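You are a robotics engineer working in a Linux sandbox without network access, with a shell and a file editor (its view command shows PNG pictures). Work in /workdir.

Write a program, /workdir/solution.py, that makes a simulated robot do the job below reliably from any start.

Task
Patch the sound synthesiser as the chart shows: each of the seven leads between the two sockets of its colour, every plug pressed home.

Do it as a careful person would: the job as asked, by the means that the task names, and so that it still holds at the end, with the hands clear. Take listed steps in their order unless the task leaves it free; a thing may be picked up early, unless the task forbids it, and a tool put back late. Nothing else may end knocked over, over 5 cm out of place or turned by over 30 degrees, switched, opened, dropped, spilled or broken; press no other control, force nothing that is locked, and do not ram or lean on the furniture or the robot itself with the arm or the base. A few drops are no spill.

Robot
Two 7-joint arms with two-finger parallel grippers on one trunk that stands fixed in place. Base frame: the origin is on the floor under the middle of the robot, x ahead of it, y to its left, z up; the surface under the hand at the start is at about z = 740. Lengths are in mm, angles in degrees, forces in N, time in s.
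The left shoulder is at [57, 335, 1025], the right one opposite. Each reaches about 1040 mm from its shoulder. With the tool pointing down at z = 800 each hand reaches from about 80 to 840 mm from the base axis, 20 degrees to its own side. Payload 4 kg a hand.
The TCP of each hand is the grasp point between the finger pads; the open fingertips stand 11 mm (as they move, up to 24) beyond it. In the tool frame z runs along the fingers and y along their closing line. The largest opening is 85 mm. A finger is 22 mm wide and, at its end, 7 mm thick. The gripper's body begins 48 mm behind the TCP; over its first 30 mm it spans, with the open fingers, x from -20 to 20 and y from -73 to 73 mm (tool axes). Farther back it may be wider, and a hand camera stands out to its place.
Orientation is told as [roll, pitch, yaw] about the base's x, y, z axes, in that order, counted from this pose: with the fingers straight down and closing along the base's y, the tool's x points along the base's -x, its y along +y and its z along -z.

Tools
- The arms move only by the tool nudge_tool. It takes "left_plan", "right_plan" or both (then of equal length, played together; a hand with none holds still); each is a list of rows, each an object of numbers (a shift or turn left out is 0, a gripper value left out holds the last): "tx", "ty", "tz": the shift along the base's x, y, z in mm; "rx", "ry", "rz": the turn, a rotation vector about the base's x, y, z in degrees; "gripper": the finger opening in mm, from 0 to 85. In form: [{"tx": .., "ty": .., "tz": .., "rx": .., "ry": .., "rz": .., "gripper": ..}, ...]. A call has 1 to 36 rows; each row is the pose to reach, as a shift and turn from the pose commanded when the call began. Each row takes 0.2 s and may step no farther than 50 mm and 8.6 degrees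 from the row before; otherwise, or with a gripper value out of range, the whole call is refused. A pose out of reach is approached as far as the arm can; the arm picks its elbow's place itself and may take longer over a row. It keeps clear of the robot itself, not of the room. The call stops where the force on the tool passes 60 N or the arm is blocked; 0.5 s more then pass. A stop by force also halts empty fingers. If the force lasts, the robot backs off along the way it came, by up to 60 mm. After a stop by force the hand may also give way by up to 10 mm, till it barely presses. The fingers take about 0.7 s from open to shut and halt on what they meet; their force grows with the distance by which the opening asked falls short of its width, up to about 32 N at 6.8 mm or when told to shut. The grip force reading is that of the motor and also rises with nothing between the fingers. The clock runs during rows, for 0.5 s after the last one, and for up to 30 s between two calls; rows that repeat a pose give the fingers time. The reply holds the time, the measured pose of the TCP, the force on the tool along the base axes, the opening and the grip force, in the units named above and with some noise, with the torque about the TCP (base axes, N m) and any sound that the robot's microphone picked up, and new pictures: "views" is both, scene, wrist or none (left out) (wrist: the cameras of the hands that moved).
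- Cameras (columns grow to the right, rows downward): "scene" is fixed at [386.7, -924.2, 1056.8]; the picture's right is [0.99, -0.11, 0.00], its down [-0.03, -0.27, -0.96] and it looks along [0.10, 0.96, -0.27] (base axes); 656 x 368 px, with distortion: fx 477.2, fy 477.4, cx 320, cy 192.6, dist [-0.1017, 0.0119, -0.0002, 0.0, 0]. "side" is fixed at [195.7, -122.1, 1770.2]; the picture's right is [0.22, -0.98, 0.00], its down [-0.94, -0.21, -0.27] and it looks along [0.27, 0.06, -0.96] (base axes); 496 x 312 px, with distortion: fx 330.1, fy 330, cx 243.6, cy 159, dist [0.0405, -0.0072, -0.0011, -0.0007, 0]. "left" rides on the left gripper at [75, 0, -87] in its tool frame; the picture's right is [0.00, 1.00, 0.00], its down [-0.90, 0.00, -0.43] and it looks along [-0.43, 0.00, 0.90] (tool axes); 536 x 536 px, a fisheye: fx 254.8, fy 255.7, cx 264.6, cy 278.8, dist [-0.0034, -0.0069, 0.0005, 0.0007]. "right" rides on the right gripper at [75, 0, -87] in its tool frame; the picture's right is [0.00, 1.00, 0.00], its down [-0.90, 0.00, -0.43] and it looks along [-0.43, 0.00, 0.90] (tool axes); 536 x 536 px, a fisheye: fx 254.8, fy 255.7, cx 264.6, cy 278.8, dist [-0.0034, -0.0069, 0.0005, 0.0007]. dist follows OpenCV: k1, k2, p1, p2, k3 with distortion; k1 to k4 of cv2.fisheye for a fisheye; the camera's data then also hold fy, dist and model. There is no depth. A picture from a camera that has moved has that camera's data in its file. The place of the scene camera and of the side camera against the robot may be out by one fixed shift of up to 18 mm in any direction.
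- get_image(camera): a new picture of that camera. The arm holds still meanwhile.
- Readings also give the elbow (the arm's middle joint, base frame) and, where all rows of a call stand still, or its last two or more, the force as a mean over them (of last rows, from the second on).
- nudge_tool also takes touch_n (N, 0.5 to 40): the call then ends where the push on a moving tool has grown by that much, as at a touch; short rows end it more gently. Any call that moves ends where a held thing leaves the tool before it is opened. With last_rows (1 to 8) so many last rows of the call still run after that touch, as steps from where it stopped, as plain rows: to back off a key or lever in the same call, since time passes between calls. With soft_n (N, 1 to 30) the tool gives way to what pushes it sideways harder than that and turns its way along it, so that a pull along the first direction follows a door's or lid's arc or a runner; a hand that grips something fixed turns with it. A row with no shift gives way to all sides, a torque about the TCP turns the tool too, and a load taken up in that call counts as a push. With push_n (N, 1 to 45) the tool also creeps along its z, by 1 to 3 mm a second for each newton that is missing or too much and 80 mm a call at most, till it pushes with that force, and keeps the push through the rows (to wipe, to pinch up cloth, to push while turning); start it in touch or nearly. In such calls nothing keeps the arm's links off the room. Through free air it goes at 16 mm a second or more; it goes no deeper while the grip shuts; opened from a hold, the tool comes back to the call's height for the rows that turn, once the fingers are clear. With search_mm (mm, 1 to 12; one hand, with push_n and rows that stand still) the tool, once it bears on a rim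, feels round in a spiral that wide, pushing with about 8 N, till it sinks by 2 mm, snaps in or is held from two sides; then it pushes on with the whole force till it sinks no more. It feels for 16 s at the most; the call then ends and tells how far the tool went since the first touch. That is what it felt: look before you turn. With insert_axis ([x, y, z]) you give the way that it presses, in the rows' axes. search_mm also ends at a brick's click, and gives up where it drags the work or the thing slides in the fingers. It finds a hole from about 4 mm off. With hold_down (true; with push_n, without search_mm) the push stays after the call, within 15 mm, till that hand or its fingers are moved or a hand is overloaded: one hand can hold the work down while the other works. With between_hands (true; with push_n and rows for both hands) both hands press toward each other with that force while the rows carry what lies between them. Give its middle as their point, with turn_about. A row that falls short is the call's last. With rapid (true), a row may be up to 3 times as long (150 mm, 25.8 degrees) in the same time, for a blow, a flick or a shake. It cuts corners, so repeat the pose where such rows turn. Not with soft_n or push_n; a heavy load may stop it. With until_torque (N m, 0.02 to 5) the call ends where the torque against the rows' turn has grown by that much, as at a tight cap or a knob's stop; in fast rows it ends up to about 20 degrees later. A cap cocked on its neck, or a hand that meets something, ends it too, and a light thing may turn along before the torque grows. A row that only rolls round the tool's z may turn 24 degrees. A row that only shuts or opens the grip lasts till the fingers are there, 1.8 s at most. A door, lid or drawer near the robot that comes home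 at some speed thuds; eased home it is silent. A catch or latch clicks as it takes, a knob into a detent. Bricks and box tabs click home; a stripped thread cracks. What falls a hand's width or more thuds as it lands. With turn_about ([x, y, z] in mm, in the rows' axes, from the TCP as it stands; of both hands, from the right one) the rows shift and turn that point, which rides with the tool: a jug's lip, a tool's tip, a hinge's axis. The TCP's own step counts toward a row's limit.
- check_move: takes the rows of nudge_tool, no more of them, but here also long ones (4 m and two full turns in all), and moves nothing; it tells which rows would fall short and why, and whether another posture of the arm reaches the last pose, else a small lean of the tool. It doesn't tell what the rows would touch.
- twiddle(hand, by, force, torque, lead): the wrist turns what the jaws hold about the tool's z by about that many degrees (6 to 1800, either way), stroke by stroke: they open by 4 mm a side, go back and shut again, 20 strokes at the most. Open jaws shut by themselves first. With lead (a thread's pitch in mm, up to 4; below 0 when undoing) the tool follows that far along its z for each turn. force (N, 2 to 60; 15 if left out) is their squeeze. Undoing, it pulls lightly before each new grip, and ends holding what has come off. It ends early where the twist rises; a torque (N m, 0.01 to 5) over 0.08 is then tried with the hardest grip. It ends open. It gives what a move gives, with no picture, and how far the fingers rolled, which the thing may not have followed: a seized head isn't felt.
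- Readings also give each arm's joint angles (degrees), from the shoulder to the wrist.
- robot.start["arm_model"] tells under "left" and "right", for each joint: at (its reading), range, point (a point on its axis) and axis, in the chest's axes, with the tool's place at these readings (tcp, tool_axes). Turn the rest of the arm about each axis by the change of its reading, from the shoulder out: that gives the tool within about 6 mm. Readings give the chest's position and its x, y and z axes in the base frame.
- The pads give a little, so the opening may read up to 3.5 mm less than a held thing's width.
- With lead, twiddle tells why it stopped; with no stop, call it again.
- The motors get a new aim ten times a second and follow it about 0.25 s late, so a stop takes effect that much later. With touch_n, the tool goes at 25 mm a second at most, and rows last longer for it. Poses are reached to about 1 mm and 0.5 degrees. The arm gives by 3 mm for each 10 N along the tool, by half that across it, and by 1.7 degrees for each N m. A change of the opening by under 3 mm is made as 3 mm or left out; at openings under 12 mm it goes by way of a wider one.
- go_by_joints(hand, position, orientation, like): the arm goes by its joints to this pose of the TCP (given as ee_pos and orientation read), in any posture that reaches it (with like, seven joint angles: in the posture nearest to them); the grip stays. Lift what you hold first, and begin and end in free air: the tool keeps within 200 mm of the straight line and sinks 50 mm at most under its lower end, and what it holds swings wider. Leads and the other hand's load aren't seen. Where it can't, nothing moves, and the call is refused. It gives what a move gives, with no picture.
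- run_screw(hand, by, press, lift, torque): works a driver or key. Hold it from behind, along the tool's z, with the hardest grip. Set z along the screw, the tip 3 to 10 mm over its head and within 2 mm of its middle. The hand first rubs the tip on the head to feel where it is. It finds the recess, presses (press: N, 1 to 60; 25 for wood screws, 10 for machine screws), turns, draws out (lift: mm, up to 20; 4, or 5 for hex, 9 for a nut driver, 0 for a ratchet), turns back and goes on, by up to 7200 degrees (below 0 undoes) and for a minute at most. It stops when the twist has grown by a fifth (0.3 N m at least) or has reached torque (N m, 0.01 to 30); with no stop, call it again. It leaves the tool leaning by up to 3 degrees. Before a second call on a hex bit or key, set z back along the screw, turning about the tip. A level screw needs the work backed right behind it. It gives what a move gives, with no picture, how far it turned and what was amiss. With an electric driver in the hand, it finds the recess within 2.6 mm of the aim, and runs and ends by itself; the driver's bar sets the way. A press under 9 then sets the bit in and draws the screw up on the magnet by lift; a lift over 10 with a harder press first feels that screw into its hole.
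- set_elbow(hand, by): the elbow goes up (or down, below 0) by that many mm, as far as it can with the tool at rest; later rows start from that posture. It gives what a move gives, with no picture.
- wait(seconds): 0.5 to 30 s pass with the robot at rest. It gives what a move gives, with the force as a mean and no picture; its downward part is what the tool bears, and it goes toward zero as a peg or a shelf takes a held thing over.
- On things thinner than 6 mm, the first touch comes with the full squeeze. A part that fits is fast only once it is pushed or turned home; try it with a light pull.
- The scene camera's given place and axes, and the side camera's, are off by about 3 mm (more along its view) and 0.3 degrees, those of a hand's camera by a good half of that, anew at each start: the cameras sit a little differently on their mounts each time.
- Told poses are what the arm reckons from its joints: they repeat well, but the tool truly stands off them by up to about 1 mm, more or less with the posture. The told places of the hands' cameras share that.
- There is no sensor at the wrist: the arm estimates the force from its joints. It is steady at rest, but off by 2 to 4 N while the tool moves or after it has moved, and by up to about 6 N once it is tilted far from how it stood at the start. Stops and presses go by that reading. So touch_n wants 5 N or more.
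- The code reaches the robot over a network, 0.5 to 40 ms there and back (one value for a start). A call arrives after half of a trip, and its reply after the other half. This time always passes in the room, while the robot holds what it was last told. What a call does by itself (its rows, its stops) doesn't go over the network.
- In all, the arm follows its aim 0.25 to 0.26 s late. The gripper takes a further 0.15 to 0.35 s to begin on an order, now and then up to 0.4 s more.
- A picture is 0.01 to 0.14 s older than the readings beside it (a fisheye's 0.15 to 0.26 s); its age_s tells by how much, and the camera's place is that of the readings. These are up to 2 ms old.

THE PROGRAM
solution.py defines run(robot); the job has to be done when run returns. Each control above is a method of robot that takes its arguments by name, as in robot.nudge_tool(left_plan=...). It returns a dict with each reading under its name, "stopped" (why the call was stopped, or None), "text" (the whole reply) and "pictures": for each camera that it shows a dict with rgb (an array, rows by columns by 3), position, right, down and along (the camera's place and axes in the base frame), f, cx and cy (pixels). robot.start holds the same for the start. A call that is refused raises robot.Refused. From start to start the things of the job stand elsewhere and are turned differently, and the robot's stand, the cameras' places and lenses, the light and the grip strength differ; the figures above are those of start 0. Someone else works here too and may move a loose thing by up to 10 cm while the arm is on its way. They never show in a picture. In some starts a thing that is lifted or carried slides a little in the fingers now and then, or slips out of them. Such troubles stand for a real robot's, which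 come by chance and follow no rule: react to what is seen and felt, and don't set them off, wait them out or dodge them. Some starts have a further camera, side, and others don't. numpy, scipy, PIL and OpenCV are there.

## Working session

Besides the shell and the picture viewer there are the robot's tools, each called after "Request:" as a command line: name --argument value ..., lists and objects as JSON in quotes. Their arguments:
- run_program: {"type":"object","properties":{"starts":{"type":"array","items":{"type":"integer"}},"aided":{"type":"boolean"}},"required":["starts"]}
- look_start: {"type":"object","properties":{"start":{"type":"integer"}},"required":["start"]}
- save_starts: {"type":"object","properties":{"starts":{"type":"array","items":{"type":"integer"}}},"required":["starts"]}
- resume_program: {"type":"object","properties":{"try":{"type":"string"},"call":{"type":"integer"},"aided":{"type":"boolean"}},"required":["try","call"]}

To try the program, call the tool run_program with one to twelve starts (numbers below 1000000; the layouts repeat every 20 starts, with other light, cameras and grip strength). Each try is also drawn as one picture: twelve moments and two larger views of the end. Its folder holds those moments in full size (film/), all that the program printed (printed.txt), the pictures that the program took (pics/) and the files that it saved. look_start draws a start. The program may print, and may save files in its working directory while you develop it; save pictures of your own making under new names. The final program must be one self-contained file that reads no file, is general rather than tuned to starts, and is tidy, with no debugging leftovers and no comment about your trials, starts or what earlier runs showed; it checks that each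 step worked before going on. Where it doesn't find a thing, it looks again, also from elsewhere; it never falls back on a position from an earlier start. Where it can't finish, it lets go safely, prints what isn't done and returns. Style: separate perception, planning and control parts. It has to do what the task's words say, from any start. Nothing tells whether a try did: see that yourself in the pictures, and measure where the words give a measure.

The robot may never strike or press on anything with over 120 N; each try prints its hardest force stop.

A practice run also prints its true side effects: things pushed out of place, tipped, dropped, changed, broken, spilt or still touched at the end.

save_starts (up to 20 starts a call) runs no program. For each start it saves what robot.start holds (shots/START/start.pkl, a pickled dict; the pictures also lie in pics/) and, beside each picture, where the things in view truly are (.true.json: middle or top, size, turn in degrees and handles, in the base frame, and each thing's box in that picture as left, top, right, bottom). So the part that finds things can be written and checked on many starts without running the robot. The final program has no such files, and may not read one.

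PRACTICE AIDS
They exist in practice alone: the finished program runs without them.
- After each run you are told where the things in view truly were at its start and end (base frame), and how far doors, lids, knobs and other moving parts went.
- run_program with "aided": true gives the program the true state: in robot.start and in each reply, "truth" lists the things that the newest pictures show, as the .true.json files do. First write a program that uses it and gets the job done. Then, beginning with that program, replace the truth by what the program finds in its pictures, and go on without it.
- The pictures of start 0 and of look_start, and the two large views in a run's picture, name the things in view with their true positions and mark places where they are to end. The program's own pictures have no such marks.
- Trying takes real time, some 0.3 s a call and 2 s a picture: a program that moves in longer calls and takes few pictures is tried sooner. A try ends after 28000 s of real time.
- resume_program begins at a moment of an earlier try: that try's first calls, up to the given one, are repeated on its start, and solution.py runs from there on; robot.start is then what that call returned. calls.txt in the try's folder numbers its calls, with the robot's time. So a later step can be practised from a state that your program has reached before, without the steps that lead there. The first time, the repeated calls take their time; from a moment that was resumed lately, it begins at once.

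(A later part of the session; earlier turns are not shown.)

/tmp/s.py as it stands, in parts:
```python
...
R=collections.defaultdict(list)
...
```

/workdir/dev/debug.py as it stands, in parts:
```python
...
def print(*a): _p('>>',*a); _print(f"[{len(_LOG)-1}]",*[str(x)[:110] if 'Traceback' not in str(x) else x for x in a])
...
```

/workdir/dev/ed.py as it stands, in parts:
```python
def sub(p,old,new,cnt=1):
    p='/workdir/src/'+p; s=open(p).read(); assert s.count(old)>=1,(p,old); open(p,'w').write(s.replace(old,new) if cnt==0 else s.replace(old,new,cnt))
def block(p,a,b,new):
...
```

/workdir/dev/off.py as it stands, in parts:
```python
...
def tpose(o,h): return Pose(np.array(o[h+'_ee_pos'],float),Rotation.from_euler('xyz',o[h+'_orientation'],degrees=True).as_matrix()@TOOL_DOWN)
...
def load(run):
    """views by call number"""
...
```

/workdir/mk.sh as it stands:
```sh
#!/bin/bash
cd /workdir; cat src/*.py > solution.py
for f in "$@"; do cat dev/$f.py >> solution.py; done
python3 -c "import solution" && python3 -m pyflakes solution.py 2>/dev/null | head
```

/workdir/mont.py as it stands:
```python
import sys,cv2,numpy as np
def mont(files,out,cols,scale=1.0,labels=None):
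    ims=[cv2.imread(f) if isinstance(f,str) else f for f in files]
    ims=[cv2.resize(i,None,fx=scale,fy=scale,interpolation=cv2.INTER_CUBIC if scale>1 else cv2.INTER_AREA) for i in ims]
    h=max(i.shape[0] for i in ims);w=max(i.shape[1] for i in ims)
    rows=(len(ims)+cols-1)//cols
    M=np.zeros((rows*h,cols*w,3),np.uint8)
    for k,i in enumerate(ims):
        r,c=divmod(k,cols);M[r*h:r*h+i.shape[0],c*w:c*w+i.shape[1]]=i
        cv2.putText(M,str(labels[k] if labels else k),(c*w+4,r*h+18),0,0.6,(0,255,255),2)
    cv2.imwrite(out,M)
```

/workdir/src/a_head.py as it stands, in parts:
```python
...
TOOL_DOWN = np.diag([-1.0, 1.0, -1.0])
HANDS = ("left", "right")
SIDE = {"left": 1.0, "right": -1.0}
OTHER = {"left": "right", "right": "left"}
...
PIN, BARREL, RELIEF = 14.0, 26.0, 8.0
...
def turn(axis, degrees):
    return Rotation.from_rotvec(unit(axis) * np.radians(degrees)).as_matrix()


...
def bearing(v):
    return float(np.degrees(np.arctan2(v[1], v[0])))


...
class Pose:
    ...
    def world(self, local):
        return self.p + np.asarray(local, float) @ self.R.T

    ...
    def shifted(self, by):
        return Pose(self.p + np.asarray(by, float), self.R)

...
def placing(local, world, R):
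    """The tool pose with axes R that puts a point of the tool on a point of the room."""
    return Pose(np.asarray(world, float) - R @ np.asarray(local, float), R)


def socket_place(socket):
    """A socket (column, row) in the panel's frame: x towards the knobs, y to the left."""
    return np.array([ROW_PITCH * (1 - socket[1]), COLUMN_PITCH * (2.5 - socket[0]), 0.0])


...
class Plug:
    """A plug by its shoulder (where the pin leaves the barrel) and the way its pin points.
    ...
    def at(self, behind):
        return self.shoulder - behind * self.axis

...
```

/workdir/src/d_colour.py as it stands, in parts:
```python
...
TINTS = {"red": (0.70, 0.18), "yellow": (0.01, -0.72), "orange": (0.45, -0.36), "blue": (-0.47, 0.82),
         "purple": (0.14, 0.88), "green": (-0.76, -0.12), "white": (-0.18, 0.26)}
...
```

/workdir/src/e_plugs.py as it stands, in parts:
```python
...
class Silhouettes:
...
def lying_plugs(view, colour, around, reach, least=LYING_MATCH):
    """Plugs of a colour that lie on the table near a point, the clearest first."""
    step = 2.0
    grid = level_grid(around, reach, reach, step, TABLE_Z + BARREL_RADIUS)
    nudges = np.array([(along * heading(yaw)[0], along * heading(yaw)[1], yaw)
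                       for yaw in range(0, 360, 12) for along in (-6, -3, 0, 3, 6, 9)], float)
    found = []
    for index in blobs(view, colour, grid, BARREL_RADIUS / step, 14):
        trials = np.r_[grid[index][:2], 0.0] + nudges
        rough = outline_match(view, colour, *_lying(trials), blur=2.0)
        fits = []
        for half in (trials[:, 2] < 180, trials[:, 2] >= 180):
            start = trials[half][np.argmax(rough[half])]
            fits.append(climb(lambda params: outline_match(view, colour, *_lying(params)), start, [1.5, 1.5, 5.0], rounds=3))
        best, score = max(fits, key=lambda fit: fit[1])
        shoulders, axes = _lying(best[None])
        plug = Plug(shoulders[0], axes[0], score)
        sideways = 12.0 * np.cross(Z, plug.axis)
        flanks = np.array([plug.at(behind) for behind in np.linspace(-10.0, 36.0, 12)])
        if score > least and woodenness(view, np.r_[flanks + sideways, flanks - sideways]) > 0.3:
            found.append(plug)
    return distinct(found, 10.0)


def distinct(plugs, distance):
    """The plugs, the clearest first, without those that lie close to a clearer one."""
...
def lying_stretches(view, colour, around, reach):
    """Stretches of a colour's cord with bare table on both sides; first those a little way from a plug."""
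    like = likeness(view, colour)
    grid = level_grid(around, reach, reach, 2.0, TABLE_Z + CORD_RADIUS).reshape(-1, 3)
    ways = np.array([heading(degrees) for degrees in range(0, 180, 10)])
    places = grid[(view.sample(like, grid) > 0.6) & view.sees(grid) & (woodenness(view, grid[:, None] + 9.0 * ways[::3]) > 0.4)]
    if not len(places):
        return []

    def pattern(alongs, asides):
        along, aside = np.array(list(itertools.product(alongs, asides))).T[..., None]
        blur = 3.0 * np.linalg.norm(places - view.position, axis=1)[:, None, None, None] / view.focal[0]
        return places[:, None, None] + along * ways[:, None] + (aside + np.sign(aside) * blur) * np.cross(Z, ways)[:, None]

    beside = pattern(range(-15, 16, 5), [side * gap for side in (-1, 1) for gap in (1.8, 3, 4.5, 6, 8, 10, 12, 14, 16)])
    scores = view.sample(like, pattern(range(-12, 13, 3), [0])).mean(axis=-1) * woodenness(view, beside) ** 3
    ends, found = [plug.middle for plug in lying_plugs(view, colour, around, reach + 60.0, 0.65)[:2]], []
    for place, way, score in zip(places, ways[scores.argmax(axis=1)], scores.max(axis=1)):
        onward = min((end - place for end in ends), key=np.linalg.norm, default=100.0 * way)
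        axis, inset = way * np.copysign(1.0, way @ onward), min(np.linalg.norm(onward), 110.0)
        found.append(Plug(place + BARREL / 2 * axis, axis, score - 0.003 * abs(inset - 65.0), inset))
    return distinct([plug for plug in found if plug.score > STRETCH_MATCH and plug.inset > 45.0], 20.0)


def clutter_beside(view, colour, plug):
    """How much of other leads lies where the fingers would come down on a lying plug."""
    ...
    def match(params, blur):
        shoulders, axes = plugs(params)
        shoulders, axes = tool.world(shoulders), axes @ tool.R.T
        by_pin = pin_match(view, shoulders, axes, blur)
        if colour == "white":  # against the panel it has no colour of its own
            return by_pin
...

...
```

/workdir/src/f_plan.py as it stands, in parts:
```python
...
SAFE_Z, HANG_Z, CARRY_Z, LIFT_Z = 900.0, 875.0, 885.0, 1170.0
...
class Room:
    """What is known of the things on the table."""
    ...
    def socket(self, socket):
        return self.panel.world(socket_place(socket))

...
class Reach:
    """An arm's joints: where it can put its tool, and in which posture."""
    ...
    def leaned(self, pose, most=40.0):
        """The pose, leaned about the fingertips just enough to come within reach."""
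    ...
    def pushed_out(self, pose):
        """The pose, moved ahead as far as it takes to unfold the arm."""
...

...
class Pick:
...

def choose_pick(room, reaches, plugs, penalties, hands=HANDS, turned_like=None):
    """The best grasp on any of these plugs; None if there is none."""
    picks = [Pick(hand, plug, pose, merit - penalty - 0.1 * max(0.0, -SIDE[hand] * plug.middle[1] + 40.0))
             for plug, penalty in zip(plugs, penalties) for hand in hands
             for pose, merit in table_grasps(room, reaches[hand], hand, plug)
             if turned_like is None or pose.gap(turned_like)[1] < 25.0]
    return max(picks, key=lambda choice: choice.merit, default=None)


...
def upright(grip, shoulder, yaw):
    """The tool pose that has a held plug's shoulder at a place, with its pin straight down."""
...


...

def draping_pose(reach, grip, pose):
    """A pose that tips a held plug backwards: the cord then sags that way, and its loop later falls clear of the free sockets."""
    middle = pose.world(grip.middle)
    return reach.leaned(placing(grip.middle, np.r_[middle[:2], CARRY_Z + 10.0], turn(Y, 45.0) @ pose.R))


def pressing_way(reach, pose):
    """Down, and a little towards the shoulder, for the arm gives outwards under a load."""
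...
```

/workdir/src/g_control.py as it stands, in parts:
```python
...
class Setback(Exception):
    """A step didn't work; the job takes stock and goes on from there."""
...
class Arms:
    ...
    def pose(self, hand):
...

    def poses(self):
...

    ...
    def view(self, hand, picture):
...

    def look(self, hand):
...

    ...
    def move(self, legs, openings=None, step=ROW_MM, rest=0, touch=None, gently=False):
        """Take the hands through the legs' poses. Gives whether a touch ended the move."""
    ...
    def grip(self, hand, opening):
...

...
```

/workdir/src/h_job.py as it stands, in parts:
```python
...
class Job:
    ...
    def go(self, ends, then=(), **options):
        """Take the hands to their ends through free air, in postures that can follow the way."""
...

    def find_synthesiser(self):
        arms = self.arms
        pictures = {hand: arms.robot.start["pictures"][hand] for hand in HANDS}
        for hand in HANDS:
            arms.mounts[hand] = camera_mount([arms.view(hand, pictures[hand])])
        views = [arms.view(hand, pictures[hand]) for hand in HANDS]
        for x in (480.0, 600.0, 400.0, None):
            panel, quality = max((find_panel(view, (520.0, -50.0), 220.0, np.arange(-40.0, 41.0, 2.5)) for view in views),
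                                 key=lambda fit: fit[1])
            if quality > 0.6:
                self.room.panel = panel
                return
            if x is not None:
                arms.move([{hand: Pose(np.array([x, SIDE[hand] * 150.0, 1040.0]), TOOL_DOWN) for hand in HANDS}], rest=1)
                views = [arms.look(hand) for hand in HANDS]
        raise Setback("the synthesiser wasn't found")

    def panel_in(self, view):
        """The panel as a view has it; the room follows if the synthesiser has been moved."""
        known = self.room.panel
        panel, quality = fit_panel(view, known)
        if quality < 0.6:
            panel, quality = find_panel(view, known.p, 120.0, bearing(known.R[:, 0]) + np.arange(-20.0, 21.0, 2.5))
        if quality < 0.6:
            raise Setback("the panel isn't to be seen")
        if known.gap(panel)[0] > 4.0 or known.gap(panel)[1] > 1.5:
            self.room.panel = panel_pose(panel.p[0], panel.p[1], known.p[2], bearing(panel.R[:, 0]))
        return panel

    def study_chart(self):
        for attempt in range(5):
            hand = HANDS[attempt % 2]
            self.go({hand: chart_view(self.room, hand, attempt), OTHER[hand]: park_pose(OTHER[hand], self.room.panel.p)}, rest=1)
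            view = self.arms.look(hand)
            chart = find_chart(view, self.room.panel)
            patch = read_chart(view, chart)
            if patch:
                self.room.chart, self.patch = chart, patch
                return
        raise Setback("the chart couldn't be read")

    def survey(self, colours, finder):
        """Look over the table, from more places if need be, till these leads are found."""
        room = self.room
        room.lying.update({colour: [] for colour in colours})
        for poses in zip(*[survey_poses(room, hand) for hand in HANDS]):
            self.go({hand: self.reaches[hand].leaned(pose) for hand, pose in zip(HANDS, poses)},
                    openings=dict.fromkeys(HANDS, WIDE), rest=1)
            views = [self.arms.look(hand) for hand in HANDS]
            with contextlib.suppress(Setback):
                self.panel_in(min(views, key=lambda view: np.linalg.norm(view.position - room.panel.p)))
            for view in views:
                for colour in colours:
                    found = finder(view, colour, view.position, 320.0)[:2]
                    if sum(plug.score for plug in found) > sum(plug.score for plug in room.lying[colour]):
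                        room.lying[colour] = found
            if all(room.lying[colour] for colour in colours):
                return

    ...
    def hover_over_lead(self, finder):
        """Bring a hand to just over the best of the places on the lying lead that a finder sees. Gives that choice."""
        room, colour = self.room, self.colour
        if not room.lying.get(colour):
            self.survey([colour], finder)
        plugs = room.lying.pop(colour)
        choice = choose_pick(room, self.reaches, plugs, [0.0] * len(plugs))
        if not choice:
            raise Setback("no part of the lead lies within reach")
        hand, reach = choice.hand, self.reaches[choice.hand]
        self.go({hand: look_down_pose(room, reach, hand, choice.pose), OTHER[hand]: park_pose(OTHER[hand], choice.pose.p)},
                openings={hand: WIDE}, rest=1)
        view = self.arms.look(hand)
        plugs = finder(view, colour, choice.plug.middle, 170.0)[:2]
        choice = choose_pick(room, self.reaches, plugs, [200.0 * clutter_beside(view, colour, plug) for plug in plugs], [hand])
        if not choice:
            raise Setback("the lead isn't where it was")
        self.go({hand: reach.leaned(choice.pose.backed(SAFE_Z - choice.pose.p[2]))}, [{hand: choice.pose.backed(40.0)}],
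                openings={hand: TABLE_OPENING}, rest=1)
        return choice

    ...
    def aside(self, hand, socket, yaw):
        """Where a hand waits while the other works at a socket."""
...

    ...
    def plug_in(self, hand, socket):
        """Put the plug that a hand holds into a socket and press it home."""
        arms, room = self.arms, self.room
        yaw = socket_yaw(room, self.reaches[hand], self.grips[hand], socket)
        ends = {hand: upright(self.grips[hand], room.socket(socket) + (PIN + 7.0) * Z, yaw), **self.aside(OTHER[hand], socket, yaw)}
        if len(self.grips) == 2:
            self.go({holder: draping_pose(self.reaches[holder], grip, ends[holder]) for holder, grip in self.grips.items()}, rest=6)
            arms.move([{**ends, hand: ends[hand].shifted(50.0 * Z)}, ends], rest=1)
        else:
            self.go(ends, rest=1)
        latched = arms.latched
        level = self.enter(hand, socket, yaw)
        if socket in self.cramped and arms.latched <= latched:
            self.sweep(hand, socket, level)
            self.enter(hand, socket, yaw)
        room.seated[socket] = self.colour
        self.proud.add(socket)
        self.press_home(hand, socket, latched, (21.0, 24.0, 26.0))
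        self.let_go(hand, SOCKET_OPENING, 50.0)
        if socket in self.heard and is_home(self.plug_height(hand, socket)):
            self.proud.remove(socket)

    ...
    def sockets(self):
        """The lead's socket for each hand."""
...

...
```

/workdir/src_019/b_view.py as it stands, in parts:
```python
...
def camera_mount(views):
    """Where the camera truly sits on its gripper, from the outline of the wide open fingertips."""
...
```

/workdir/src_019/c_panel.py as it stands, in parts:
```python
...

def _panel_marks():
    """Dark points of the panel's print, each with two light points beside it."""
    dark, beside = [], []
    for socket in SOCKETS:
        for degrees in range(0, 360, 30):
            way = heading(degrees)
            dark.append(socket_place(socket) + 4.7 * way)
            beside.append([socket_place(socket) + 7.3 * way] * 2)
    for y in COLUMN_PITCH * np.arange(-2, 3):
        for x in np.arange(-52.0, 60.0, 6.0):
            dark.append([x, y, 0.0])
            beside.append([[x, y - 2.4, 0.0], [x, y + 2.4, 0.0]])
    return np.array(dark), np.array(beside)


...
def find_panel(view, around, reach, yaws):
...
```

```bash
cd /workdir && cp -r src src_023 && cat dev/ed.py && cat > /tmp/e1.py <<'EOF'
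exec(open('/workdir/dev/ed.py').read())
import re
def rep(f,old,new):
    p='/workdir/src/'+f+'.py'; s=open(p).read(); assert s.count(old)==1,(f,old,s.count(old)); open(p,'w').write(s.replace(old,new))
rep('f_plan','''def draping_pose(reach, grip, pose):
    """A pose that tips a held plug backwards: the cord then sags that way, and its loop later falls clear of the free sockets."""
    middle = pose.world(grip.middle)
    return reach.leaned(placing(grip.middle, np.r_[middle[:2], CARRY_Z + 10.0], turn(Y, 45.0) @ pose.R))


''','')
rep('h_job','''        ends = {hand: upright(self.grips[hand], room.socket(socket) + (PIN + 7.0) * Z, yaw), **self.aside(OTHER[hand], socket, yaw)}
        if len(self.grips) == 2:
            self.go({holder: draping_pose(self.reaches[holder], grip, ends[holder]) for holder, grip in self.grips.items()}, rest=6)
            arms.move([{**ends, hand: ends[hand].shifted(50.0 * Z)}, ends], rest=1)
        else:
            self.go(ends, rest=1)
''','''        self.go({hand: upright(self.grips[hand], room.socket(socket) + (PIN + 7.0) * Z, yaw),
                 **self.aside(OTHER[hand], socket, yaw)}, rest=1)
''')
rep('f_plan','''def choose_pick(room, reaches, plugs, penalties, hands=HANDS, turned_like=None):
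    """The best grasp on any of these plugs; None if there is none."""
    picks = [Pick(hand, plug, pose, merit - penalty - 0.1 * max(0.0, -SIDE[hand] * plug.middle[1] + 40.0))
''','''def loop_gets_in_the_way(hand, pose, plug, plugs):
    """Whether a lead taken like this will arch over the free sockets, instead of lying back over the knobs.

    The cord keeps the curl that it has on the table, and the hand-overs turn that curl in a fixed way.
    """
    curl = sum(other.at(70.0) - plug.at(70.0) for other in plugs)
    return SIDE[hand] * curl @ pose.R[:, 1] > 0.0


def choose_pick(room, reaches, plugs, penalties, hands=HANDS, turned_like=None):
    """The best grasp on any of these plugs of one lead; None if there is none."""
    picks = [Pick(hand, plug, pose, merit - penalty + 20.0 * plug.score - 0.1 * max(0.0, -SIDE[hand] * plug.middle[1] + 40.0)
                  - 35.0 * loop_gets_in_the_way(hand, pose, plug, plugs))
''')
rep('e_plugs','return distinct(found, 10.0)','return distinct(found, 10.0)[:2]')
rep('e_plugs','"""Plugs of a colour that lie on the table near a point, the clearest first."""','"""The plugs of a colour that lie on the table near a point, the clearer first."""')
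rep('e_plugs','reach + 60.0, 0.65)[:2]], []','reach + 60.0, 0.65)], []')
rep('e_plugs','plug.inset > 45.0], 20.0)','plug.inset > 45.0], 20.0)[:6]')
rep('h_job','finder(view, colour, view.position, 320.0)[:2]','finder(view, colour, view.position, 320.0)')
rep('h_job','finder(view, colour, choice.plug.middle, 170.0)[:2]','finder(view, colour, choice.plug.middle, 170.0)')
rep('h_job','''    def find_synthesiser(self):
        arms = self.arms
        pictures = {hand: arms.robot.start["pictures"][hand] for hand in HANDS}
        for hand in HANDS:
            arms.mounts[hand] = camera_mount([arms.view(hand, pictures[hand])])
        views = [arms.view(hand, pictures[hand]) for hand in HANDS]
        for x in (480.0, 600.0, 400.0, None):
            panel, quality = max((find_panel(view, (520.0, -50.0), 220.0, np.arange(-40.0, 41.0, 2.5)) for view in views),
                                 key=lambda fit: fit[1])
            if quality > 0.6:
                self.room.panel = panel
                return
            if x is not None:
                arms.move([{hand: Pose(np.array([x, SIDE[hand] * 150.0, 1040.0]), TOOL_DOWN) for hand in HANDS}], rest=1)
                views = [arms.look(hand) for hand in HANDS]
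        raise Setback("the synthesiser wasn't found")
''','''    def spot_panel(self, views):
        """Search these views for the panel, all over the table. Gives whether it was found."""
        panel, quality = max((find_panel(view, (520.0, -50.0), 220.0, np.arange(-45.0, 46.0, 2.5)) for view in views),
                             key=lambda fit: fit[1])
        if quality > PANEL_MATCH:
            self.room.panel = panel
        return quality > PANEL_MATCH

    def find_synthesiser(self):
        arms = self.arms
        pictures = arms.robot.start["pictures"]
        for hand in HANDS:
            arms.mounts[hand] = camera_mount([arms.view(hand, pictures[hand])])
        if self.spot_panel([arms.view(hand, pictures[hand]) for hand in HANDS]):
            return
        for x in (480.0, 600.0, 400.0):
            arms.move([{hand: Pose(np.array([x, SIDE[hand] * 150.0, 1040.0]), TOOL_DOWN) for hand in HANDS}], rest=1)
            if self.spot_panel([arms.look(hand) for hand in HANDS]):
                return
        raise Setback("the synthesiser wasn't found")

    def find_synthesiser_again(self):
        """Raise the hands, with what they hold, till their cameras have the panel in view again."""
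        arms = self.arms
        for _ in range(2):
            arms.move([{hand: self.reaches[hand].pushed_out(pose.shifted(70.0 * Z)) for hand, pose in arms.poses().items()}],
                      step=25.0, rest=1)
            if self.spot_panel([arms.look(hand) for hand in HANDS]):
                return
''')
rep('h_job','''        if quality < 0.6:
            panel, quality = find_panel(view, known.p, 120.0, bearing(known.R[:, 0]) + np.arange(-20.0, 21.0, 2.5))
        if quality < 0.6:
''','''        if quality < PANEL_MATCH:
            panel, quality = find_panel(view, known.p, 120.0, bearing(known.R[:, 0]) + np.arange(-20.0, 21.0, 2.5))
        if quality < PANEL_MATCH:
''')
rep('h_job','''        view = self.arms.look(hand)
        mouth = self.panel_in(view).world(socket_place(socket))
''','''        view, expected = self.arms.look(hand), self.room.socket(socket)
        try:
            mouth = self.panel_in(view).world(socket_place(socket))
        except Setback:
            self.find_synthesiser_again()
            raise
        if np.linalg.norm(mouth - expected) > 16.0:
            raise Setback("the synthesiser has been moved")
''')
rep('c_panel','''def _panel_marks():''','''PANEL_MATCH = 0.6


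def _panel_marks():''')
EOF
python3 /tmp/e1.py && head -12 src/c_panel.py && ./mk.sh debug && cat dev/mock.py | head -60
```

```text
def sub(p,old,new,cnt=1):
    p='/workdir/src/'+p; s=open(p).read(); assert s.count(old)>=1,(p,old); open(p,'w').write(s.replace(old,new) if cnt==0 else s.replace(old,new,cnt))
def block(p,a,b,new):
    p='/workdir/src/'+p; s=open(p).read(); i=s.index(a); j=s.index(b,i+1) if b else len(s); open(p,'w').write(s[:i]+new+s[j:])

# ======================================================================================
# Perception: the panel
# ======================================================================================

PANEL_MATCH = 0.6


def _panel_marks():
    """Dark points of the panel's print, each with two light points beside it."""
    dark, beside = [], []
    for socket in SOCKETS:
exec(open('dev/off.py').read())
import collections
np.set_printoptions(precision=0)
LAY=json.load(open('dev/layouts.json'))
PATCH={'red': [(0, 0), (1, 0)], 'yellow': [(1, 1), (2, 0)], 'orange': [(2, 1), (3, 0)], 'blue': [(0, 1), (3, 1)], 'purple': [(3, 2), (4, 0)], 'green': [(1, 2), (4, 1)], 'white': [(4, 2), (5, 0)]}
_hp=hang_pose
class Mock:
    class Refused(Exception): pass
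    def __init__(s,i):
        s.start=pickle.load(open(f'shots/{i}/start.pkl','rb')); s.i=i
        s.R={h:Reach(h,s.start['arm_model'][h],np.array(s.start['chest position'])) for h in HANDS}
        s.q={h:np.radians(s.start[h+'_joint angles']) for h in HANDS}; s.w=dict.fromkeys(HANDS,85.); s.t=0; s.notes=[]; s.where=''; s.n=0; s.gbj=[]; s.cmd={h:tpose(s.start,h) for h in HANDS}
        s.mingap=(1e9,'')
    def state(s):
        o=dict(stopped=None,time=s.t)
        for h in HANDS:
            T=s.cmd[h]; o[h+'_ee_pos']=T.p.tolist(); o[h+'_orientation']=Rotation.from_matrix(T.R@TOOL_DOWN.T).as_euler('xyz',degrees=True).tolist()
            o[h+'_joint angles']=np.degrees(s.q[h]).tolist(); o[h+'_width']=s.w[h]; o[h+'_contact_force']=[0,0,0]
        return o
    def links(s,h):
        T,P,A=s.R[h]._chain(s.q[h]); f=np.linspace(0,1,7)[:,None]
        return np.r_[P[1]+f*(P[3]-P[1]),P[3]+f*(P[5]-P[3]),P[5]+f*(T.world(-130*Z)-P[5])]
    def nudge_tool(s,**k):
        s.n+=1; st=dict(s.cmd); N=0
        hs=[h for h in HANDS if h+'_plan' in k]; N=len(k[hs[0]+'_plan'])
        for j in range(N):
            for h in hs:
                r=k[h+'_plan'][j]
                T=Pose(st[h].p+[r.get(a,0) for a in('tx','ty','tz')],Rotation.from_rotvec([r.get(a,0) for a in('rx','ry','rz')],degrees=True).as_matrix()@st[h].R)
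                d,a=s.cmd[h].gap(T); assert d<50 and a<8.6,(d,a)
                s.q[h],e=s.R[h]._solve(s.q[h],T); s.cmd[h]=T
                if e>0.03: s.notes.append(f'{s.where} {h} short {e:.2f} {T.p} {np.degrees(s.q[h])}'); s.cmd[h]=s.R[h]._chain(s.q[h])[0]
                if 'gripper' in r: s.w[h]=r['gripper'] or 11.2
                c=s.job.room.clearance(T) if s.job.room.panel else 99
                if c<(-1 if s.where.startswith(('plug_in','pick_up')) else 5): s.notes.append(f'{s.where} {h} clearance {c:.0f} {T.p}')
            g=min(np.linalg.norm(s.links('left')[:,None]-s.links('right'),axis=2).min()-100,hand_gap(**s.cmd))
            if g<s.mingap[0]: s.mingap=(g,s.where)
        s.t+=0.2*N+0.5
        return s.state()
    def wait(s,seconds):
        s.t+=seconds; return s.state()
    def go_by_joints(s,hand,position,orientation,like):
        q,e=s.R[hand]._solve(np.radians(like),s.cmd[hand]); s.t+=2
        dev=max(s.R[hand]._chain(s.q[hand]+f*(q-s.q[hand]))[0].gap(s.cmd[hand])[0] for f in (.25,.5,.75))
        s.gbj.append(f"{s.where}:{hand[0]}:{dev:.0f}"); s.q[hand]=q
        if e>0.02: s.notes.append(f'{s.where} gbj fails')
        return s.state()
def lay(L,c):
    for x in L['plugs'][c]:
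        if c in('purple','white'): yield Plug(np.array(x[:3]),np.array(x[3:]),1.); continue
        a=np.cross(Z,x[3:]); centre=np.array(x[:3])-10*np.array(x[3:]); y=L['plugs'][c][0][1]-L['panel'][1]
        if abs(y)>130 and a[1]*y>0: a=-a
        yield Plug(centre+10*a,a,1.)
def sim(i):
    L=LAY[str(i)]; m=Mock(i); job=Job(m); m.job=job; g=globals()
    job.room.panel=panel_pose(*L['panel']); ch=chart_pose(*L['chart']) if i!=9 else chart_pose(*job.room.panel.world((171,-87,-45)),-10,27)
    class V: position=np.zeros(3)
    Arms.look=lambda s,h:V
    g['find_chart']=lambda *a:ch; g['read_chart']=lambda *a:PATCH
    g['lying_plugs']=lambda v,c,around,reach,least=0:[p for p in lay(L,c) if reach>300 or np.linalg.norm(p.middle-around)<reach]
```

```bash
cd /workdir && cat > dev/curl.py <<'EOF'
exec(open('dev/off.py').read())
import re,collections
from multiprocessing import Pool
def one(d):
    run=os.path.basename(d); log,view=load(run); T=open(d+'/trace.txt').read().split('\n'); out=[]
    S=pickle.load(open(d+'/states.pkl','rb')); s0=S[min(S)]; room=Room(Pose(*s0['room']['panel'][1:]),Pose(*s0['room']['chart'][1:]))
    st=log[0][2]; R={h:Reach(h,st['arm_model'][h],np.array(st['chest position'])) for h in HANDS}
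    for c in TINTS:
        calls=[(int(re.match(r'\[(\d+)',l)[1]),l,j) for j,l in enumerate(T) if f'plug_in {c}' in l]
        if len(calls)<2: continue
        k,l,j=calls[0]; j0=[i for i,x in enumerate(T[:j]) if f'pick_up {c}' in x][-1]; seg=T[j0:j]
        if sum('>>' in x for x in seg): continue
        state='?'
        for i in range(k+1,len(log)):
            t=[x for x in log[i][2].get('truth',[]) if x['name']==c+' patch lead'] if log[i][0]=='get_image' else []
            if t: state='BACK' if t[0]['centre'][2]<905 else 'up'; break
        cl=[x for x in seg if 'close_on' in x][0]; kk=int(re.match(r'\[(\d+)',cl)[1]); h=cl.split('close_on ')[1].split()[0]
        im=[i for i in range(kk) if log[i][0]=='get_image'][-2]; v=view(im); P=tpose(log[kk][2],h)
        plugs=lying_plugs(v,c,P.p,170.)
        if not plugs: continue
        used=min(plugs,key=lambda p:np.linalg.norm(p.middle-P.p))
        ch=choose_pick(room,R,plugs,[200*clutter_beside(v,c,p) for p in plugs],[h])
        sv=[Plug(*x[1:]) for x in s0['room']['lying'].get(c,[])]; ch0=choose_pick(room,R,sv,[0]*len(sv))
        f=lambda ch,pl:ch and f"{ch.hand[0]} {'BAD' if loop_gets_in_the_way(ch.hand,ch.pose,ch.plug,pl) else 'ok'} {'bw' if ch.plug.axis@ch.pose.R[:,0]<0 else 'n'}"
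        out.append((len(plugs),state,bool(loop_gets_in_the_way(h,P,used,plugs)),f(ch,plugs),len(sv),f(ch0,sv),h[0],run,c,[round(clutter_beside(v,c,p),2) for p in plugs]))
    return out
with Pool(4) as p: rows=sum(p.map(one,sorted(sum([glob.glob(f'runs/{r}_*') for r in sys.argv[1:]],[]))),[])
print(collections.Counter(r[:3] for r in rows)); print(collections.Counter(r[3] for r in rows)); print(collections.Counter(r[4:6] for r in rows))
for r in rows:
    if r[0]<2 or 'ok n' not in (r[3] or '') or 'ok n' not in (r[5] or '') or (r[1]=='up')!=r[2]: print(*r)
EOF
time python3 dev/curl.py 019 022 023 2>&1 | tail -50
```

```text
Counter({(2, 'BACK', False): 50, (2, 'up', True): 37, (2, '?', True): 10, (2, '?', False): 3, (1, 'BACK', False): 1})
Counter({'r ok n': 59, 'l ok n': 41, 'r ok bw': 1})
Counter({(2, 'r ok n'): 59, (2, 'l ok n'): 41, (1, 'r ok n'): 1})
2 ? True r ok n 2 r ok n r 019_start21 white [0.0, 0.0]
2 ? True r ok n 2 r ok n r 019_start22 white [0.0, 0.0]
2 ? True r ok n 2 r ok n r 019_start26 white [0.0, 0.0]
2 ? True r ok n 2 r ok n r 019_start28 white [0.0, 0.0]
2 ? True r ok n 2 r ok n r 019_start29 white [0.0, 0.0]
2 ? True r ok n 2 r ok n r 019_start30 white [0.0, 0.0]
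1 BACK False r ok bw 2 r ok n r 022_start31 blue [0.1]
2 ? True r ok n 2 r ok n r 022_start31 white [0.0, 0.0]
2 ? True r ok n 2 r ok n r 022_start33 white [0.0, 0.0]
2 ? True r ok n 2 r ok n r 022_start34 white [0.0, 0.0]
2 ? True r ok n 2 r ok n r 023_start36 white [0.0, 0.0]
real	0m21.780s
user	0m39.295s
sys	0m2.664s
```

```bash
cd /workdir && (time python3 dev/mock.py $(seq 0 19) 2>&1 | uniq | cut -c1-200 | head -50); ./mk.sh debug
```

```text
0 t 496 calls 243 seated 14 gap 89 plug_in/whi gbj hand_over/red:l:3 pick_up/yel:l:43 hand_over/ora:r:31 hand_over/pur:r:31 hand_over/whi:r:2 hand_over/whi:r:1
1 t 508 calls 246 seated 14 gap 64 plug_in/gre gbj survey/:l:16 hand_over/yel:r:8 hand_over/ora:l:3 hand_over/blu:r:3 hand_over/pur:l:1 hand_over/gre:l:1 plug_in/gre:r:7 hand_over/whi:r:1 plug_in/whi:
2 t 507 calls 245 seated 14 gap 57 hand_over/yel gbj study_chart/:l:224 study_chart/:r:12 hand_over/red:l:0 hand_over/ora:l:5 hand_over/ora:r:33 pick_up/blu:l:40 hand_over/pur:l:0 hand_over/gre:l:15 h
3 t 508 calls 245 seated 14 gap 89 plug_in/ora gbj hand_over/red:l:7 hand_over/red:l:3 plug_in/red:l:0 hand_over/blu:r:0 hand_over/pur:l:3 hand_over/gre:l:2 hand_over/whi:r:0
4 t 504 calls 244 seated 14 gap 89 inspect/whi gbj study_chart/:r:13 hand_over/red:l:10 hand_over/red:l:1 hand_over/yel:r:5 hand_over/ora:l:3 hand_over/blu:r:1 hand_over/pur:l:2 hand_over/whi:r:3
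5 t 510 calls 247 seated 14 gap 87 plug_in/gre gbj study_chart/:r:107 hand_over/red:l:14 hand_over/yel:r:7 hand_over/yel:r:2 hand_over/ora:l:7 hand_over/blu:r:3 pick_up/gre:l:3 hand_over/whi:r:1
6 t 507 calls 248 seated 14 gap 57 hand_over/yel gbj hand_over/red:r:97 hand_over/red:l:5 hand_over/yel:r:2 hand_over/yel:r:5 plug_in/yel:r:26 pick_up/ora:l:29 pick_up/blu:l:44 plug_in/blu:r:26 hand_o
     hand_over/yel gbj fails
7 t 503 calls 243 seated 14 gap 89 plug_in/yel gbj study_chart/:l:108 study_chart/:r:18 hand_over/yel:r:2 hand_over/ora:l:3 hand_over/pur:l:4 hand_over/pur:l:3 hand_over/whi:r:8
8 t 511 calls 246 seated 14 gap 89 plug_in/yel gbj study_chart/:r:5 hand_over/red:l:7 hand_over/red:l:1 hand_over/yel:r:6 hand_over/ora:l:4 hand_over/blu:r:1 hand_over/pur:l:4 hand_over/gre:l:4 hand_o
9 t 510 calls 247 seated 14 gap 88 plug_in/yel gbj hand_over/red:l:9 hand_over/red:r:15 hand_over/red:l:3 hand_over/yel:r:1 hand_over/ora:r:19 hand_over/ora:r:1 hand_over/gre:l:2 hand_over/whi:r:1
10 t 497 calls 242 seated 14 gap 89 plug_in/yel gbj hand_over/red:l:11 hand_over/yel:r:9 hand_over/blu:r:5 hand_over/pur:l:3
11 t 502 calls 244 seated 14 gap 89 inspect/whi gbj study_chart/:r:6 hand_over/red:l:8 hand_over/red:l:4 hand_over/yel:r:1 hand_over/blu:r:3 hand_over/pur:l:1 hand_over/gre:l:5 hand_over/whi:r:3
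12 t 532 calls 256 seated 14 gap 78 plug_in/blu gbj study_chart/:l:11 study_chart/:r:11 hand_over/yel:r:7 hand_over/ora:r:4 hand_over/ora:r:4 hand_over/blu:r:1 hand_over/blu:l:20 plug_in/blu:r:1 plug_
13 t 512 calls 248 seated 14 gap 67 plug_in/gre gbj hand_over/red:l:9 hand_over/red:r:12 hand_over/red:l:3 hand_over/yel:r:2 hand_over/ora:l:1 hand_over/pur:l:1 hand_over/gre:l:2 hand_over/whi:r:16 ha
14 t 499 calls 242 seated 14 gap 88 plug_in/yel gbj hand_over/red:r:65 hand_over/red:l:2 hand_over/pur:l:10 hand_over/pur:l:0 hand_over/gre:l:13
15 t 510 calls 247 seated 14 gap 89 plug_in/whi gbj study_chart/:r:20 hand_over/yel:r:1 hand_over/yel:r:1 hand_over/ora:r:29 hand_over/ora:l:3 hand_over/blu:l:24 hand_over/blu:r:1 hand_over/gre:l:13 h
16 t 494 calls 240 seated 14 gap 89 plug_in/yel gbj hand_over/red:l:4 hand_over/yel:r:2 hand_over/pur:l:5 hand_over/whi:r:2
17 t 522 calls 251 seated 14 gap 89 plug_in/whi gbj study_chart/:l:95 study_chart/:r:13 pick_up/yel:l:46 hand_over/yel:r:2 plug_in/yel:r:48 hand_over/ora:l:8 pick_up/blu:l:38 hand_over/blu:r:2 pick_up
18 t 494 calls 241 seated 14 gap 89 plug_in/yel gbj study_chart/:r:99 hand_over/red:l:2 hand_over/ora:l:15 plug_in/blu:r:43 pick_up/gre:l:18
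19 t 497 calls 243 seated 14 gap 89 plug_in/whi gbj study_chart/:r:92 hand_over/red:l:6 hand_over/yel:l:25 hand_over/pur:l:2 pick_up/gre:l:18
real	2m18.258s
user	2m17.138s
sys	0m0.111s
```

Request:
run_program --starts '[38,39,25,26]' --aided true

```text
start 38: the program ran to its end; ended at 718 s after 519 calls; force stops 0; side effects: none; picture: runs/024_start38/film.png
truly, at the start (base frame, mm): red patch lead middle [822.0, 192.0, 742.0]; red plug middle [743.0, 124.0, 746.0], turned 143.0 degrees; red plug middle [776.0, 98.0, 746.0], turned -37.0 degrees; yellow patch lead middle [507.0, -466.0, 742.0]; yellow plug middle [495.0, -363.0, 746.0], turned 175.0 degrees; yellow plug middle [537.0, -366.0, 746.0], turned 175.0 degrees; green patch lead middle [410.0, 229.0, 742.0]; green plug middle [382.0, 128.0, 746.0], turned -4.0 degrees; green plug middle [424.0, 125.0, 746.0], turned -4.0 degrees; blue patch lead middle [691.0, -451.0, 742.0]; blue plug middle [628.0, -368.0, 746.0], turned 25.0 degrees; blue plug middle [666.0, -350.0, 746.0], turned 26.0 degrees; orange patch lead middle [400.0, -94.0, 742.0]; orange plug middle [379.0, 9.0, 746.0], turned 180.0 degrees; orange plug middle [421.0, 8.0, 746.0], turned 180.0 degrees; purple patch lead middle [620.0, 232.0, 742.0]
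truly, at the end (base frame, mm): red patch lead middle [652.0, -18.0, 804.0]; red plug middle [612.0, 18.0, 795.0], turned -113.0 degrees; red plug middle [608.0, -36.0, 795.0], turned 150.0 degrees; yellow patch lead middle [639.0, -41.0, 818.0]; yellow plug middle [605.0, -90.0, 795.0], turned 115.0 degrees; yellow plug middle [574.0, -33.0, 795.0], turned -101.0 degrees; green patch lead middle [601.0, -110.0, 835.0]; green plug middle [540.0, -31.0, 795.0], turned -107.0 degrees; green plug middle [564.0, -195.0, 795.0], turned 102.0 degrees; blue patch lead middle [621.0, -60.0, 828.0]; blue plug middle [567.0, -141.0, 795.0], turned 118.0 degrees; blue plug middle [578.0, 20.0, 795.0], turned -106.0 degrees; orange patch lead middle [635.0, -88.0, 827.0]; orange plug middle [601.0, -143.0, 795.0], turned 118.0 degrees; orange plug middle [571.0, -87.0, 795.0], turned -96.0 degrees; purple patch lead middle [612.0, -142.0, 832.0]
[47] red lead: the plug has shifted in the fingers
[223] orange lead: the right fingers missed, and shut to 0.0 mm
[518] All seven leads are patched.

start 39: the program ran to its end; ended at 633 s after 449 calls; force stops 0; side effects: none; picture: runs/024_start39/film.png
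truly, at the start (base frame, mm): red patch lead middle [614.0, 229.0, 742.0]; red plug middle [576.0, 132.0, 746.0], turned 170.0 degrees; red plug middle [618.0, 125.0, 746.0], turned -10.0 degrees; yellow patch lead middle [509.0, -521.0, 742.0]; yellow plug middle [470.0, -424.0, 746.0], turned -170.0 degrees; yellow plug middle [511.0, -417.0, 746.0], turned -170.0 degrees; green patch lead middle [318.0, 145.0, 742.0]; green plug middle [346.0, 45.0, 746.0], turned 27.0 degrees; green plug middle [383.0, 64.0, 746.0], turned 27.0 degrees; blue patch lead middle [622.0, -526.0, 742.0]; blue plug middle [572.0, -435.0, 746.0], turned 17.0 degrees; blue plug middle [612.0, -423.0, 746.0], turned 17.0 degrees; orange patch lead middle [368.0, -152.0, 742.0]; orange plug middle [328.0, -56.0, 746.0], turned -169.0 degrees; orange plug middle [369.0, -48.0, 746.0], turned -169.0 degrees; purple patch lead middle [436.0, 175.0, 742.0]
truly, at the end (base frame, mm): red patch lead middle [637.0, -61.0, 808.0]; red plug middle [591.0, -25.0, 795.0], turned -114.0 degrees; red plug middle [584.0, -79.0, 795.0], turned 104.0 degrees; yellow patch lead middle [614.0, -78.0, 832.0]; yellow plug middle [578.0, -133.0, 795.0], turned 114.0 degrees; yellow plug middle [551.0, -75.0, 795.0], turned -103.0 degrees; green patch lead middle [573.0, -152.0, 835.0]; green plug middle [517.0, -71.0, 795.0], turned -113.0 degrees; green plug middle [532.0, -236.0, 795.0], turned 108.0 degrees; blue patch lead middle [597.0, -103.0, 835.0]; blue plug middle [538.0, -182.0, 795.0], turned 114.0 degrees; blue plug middle [557.0, -21.0, 795.0], turned -103.0 degrees; orange patch lead middle [607.0, -138.0, 817.0]; orange plug middle [572.0, -186.0, 795.0], turned 114.0 degrees; orange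 plug middle [544.0, -129.0, 795.0], turned -100.0 degrees; purple patch lead middle [584.0, -186.0, 828.0]
[449] All seven leads are patched.

start 25: the program ran to its end; ended at 621 s after 447 calls; force stops 0; side effects: none; picture: runs/024_start25/film.png
truly, at the start (base frame, mm): red patch lead middle [480.0, 235.0, 743.0]; red plug middle [532.0, 140.0, 746.0], turned 73.0 degrees; red plug middle [563.0, 175.0, 746.0], turned 132.0 degrees; yellow patch lead middle [417.0, -344.0, 742.0]; yellow plug middle [355.0, -261.0, 746.0], turned -155.0 degrees; yellow plug middle [393.0, -243.0, 746.0], turned -155.0 degrees; green patch lead middle [312.0, 262.0, 742.0]; green plug middle [278.0, 164.0, 746.0], turned -7.0 degrees; green plug middle [320.0, 158.0, 746.0], turned -7.0 degrees; blue patch lead middle [589.0, -440.0, 742.0]; blue plug middle [557.0, -341.0, 746.0], turned 6.0 degrees; blue plug middle [599.0, -336.0, 746.0], turned 6.0 degrees; orange patch lead middle [379.0, -184.0, 742.0]; orange plug middle [354.0, -108.0, 746.0], turned -141.0 degrees; orange plug middle [386.0, -82.0, 746.0], turned 40.0 degrees; purple patch lead middle [495.0, 222.0, 744.0]
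truly, at the end (base frame, mm): red patch lead middle [586.0, -4.0, 804.0]; red plug middle [541.0, 29.0, 795.0], turned -112.0 degrees; red plug middle [538.0, -25.0, 795.0], turned 109.0 degrees; yellow patch lead middle [568.0, -22.0, 826.0]; yellow plug middle [534.0, -79.0, 795.0], turned 119.0 degrees; yellow plug middle [504.0, -23.0, 795.0], turned -98.0 degrees; green patch lead middle [532.0, -101.0, 836.0]; green plug middle [470.0, -21.0, 795.0], turned -100.0 degrees; green plug middle [493.0, -185.0, 795.0], turned 78.0 degrees; blue patch lead middle [551.0, -49.0, 832.0]; blue plug middle [497.0, -131.0, 795.0], turned 118.0 degrees; blue plug middle [507.0, 31.0, 795.0], turned -103.0 degrees; orange patch lead middle [509.0, -83.0, 810.0]; orange plug middle [531.0, -133.0, 795.0], turned -178.0 degrees; orange plug middle [500.0, -77.0, 795.0], turned -180.0 degrees; purple patch lead middle [541.0, -133.0, 835.0]
[447] All seven leads are patched.

start 26: the program ran to its end; ended at 640 s after 463 calls; force stops 0; side effects: none; picture: runs/024_start26/film.png
truly, at the start (base frame, mm): red patch lead middle [722.0, 164.0, 742.0]; red plug middle [656.0, 83.0, 746.0], turned 152.0 degrees; red plug middle [693.0, 64.0, 746.0], turned -28.0 degrees; yellow patch lead middle [445.0, -384.0, 742.0]; yellow plug middle [420.0, -281.0, 746.0], turned 160.0 degrees; yellow plug middle [459.0, -295.0, 746.0], turned -20.0 degrees; green patch lead middle [474.0, 192.0, 742.0]; green plug middle [429.0, 98.0, 746.0], turned -15.0 degrees; green plug middle [469.0, 88.0, 746.0], turned -15.0 degrees; blue patch lead middle [708.0, -401.0, 742.0]; blue plug middle [742.0, -303.0, 746.0], turned -31.0 degrees; blue plug middle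 [778.0, -324.0, 746.0], turned -31.0 degrees; orange patch lead middle [418.0, -114.0, 742.0]; orange plug middle [443.0, -13.0, 746.0], turned 155.0 degrees; orange plug middle [481.0, -31.0, 746.0], turned 155.0 degrees; purple patch lead middle [555.0, 215.0, 742.0]
truly, at the end (base frame, mm): red patch lead middle [672.0, -64.0, 802.0]; red plug middle [626.0, -32.0, 795.0], turned -111.0 degrees; red plug middle [624.0, -86.0, 795.0], turned 101.0 degrees; yellow patch lead middle [646.0, -83.0, 824.0]; yellow plug middle [623.0, -139.0, 795.0], turned -128.0 degrees; yellow plug middle [590.0, -84.0, 795.0], turned -60.0 degrees; green patch lead middle [619.0, -159.0, 838.0]; green plug middle [556.0, -83.0, 795.0], turned -114.0 degrees; green plug middle [585.0, -246.0, 795.0], turned 103.0 degrees; blue patch lead middle [637.0, -110.0, 826.0]; blue plug middle [587.0, -192.0, 795.0], turned 113.0 degrees; blue plug middle [592.0, -31.0, 795.0], turned -111.0 degrees; orange patch lead middle [653.0, -145.0, 817.0]; orange plug middle [621.0, -194.0, 795.0], turned 109.0 degrees; orange plug middle [589.0, -138.0, 795.0], turned -101.0 degrees; purple patch lead middle [633.0, -194.0, 830.0]
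[463] All seven leads are patched.
```

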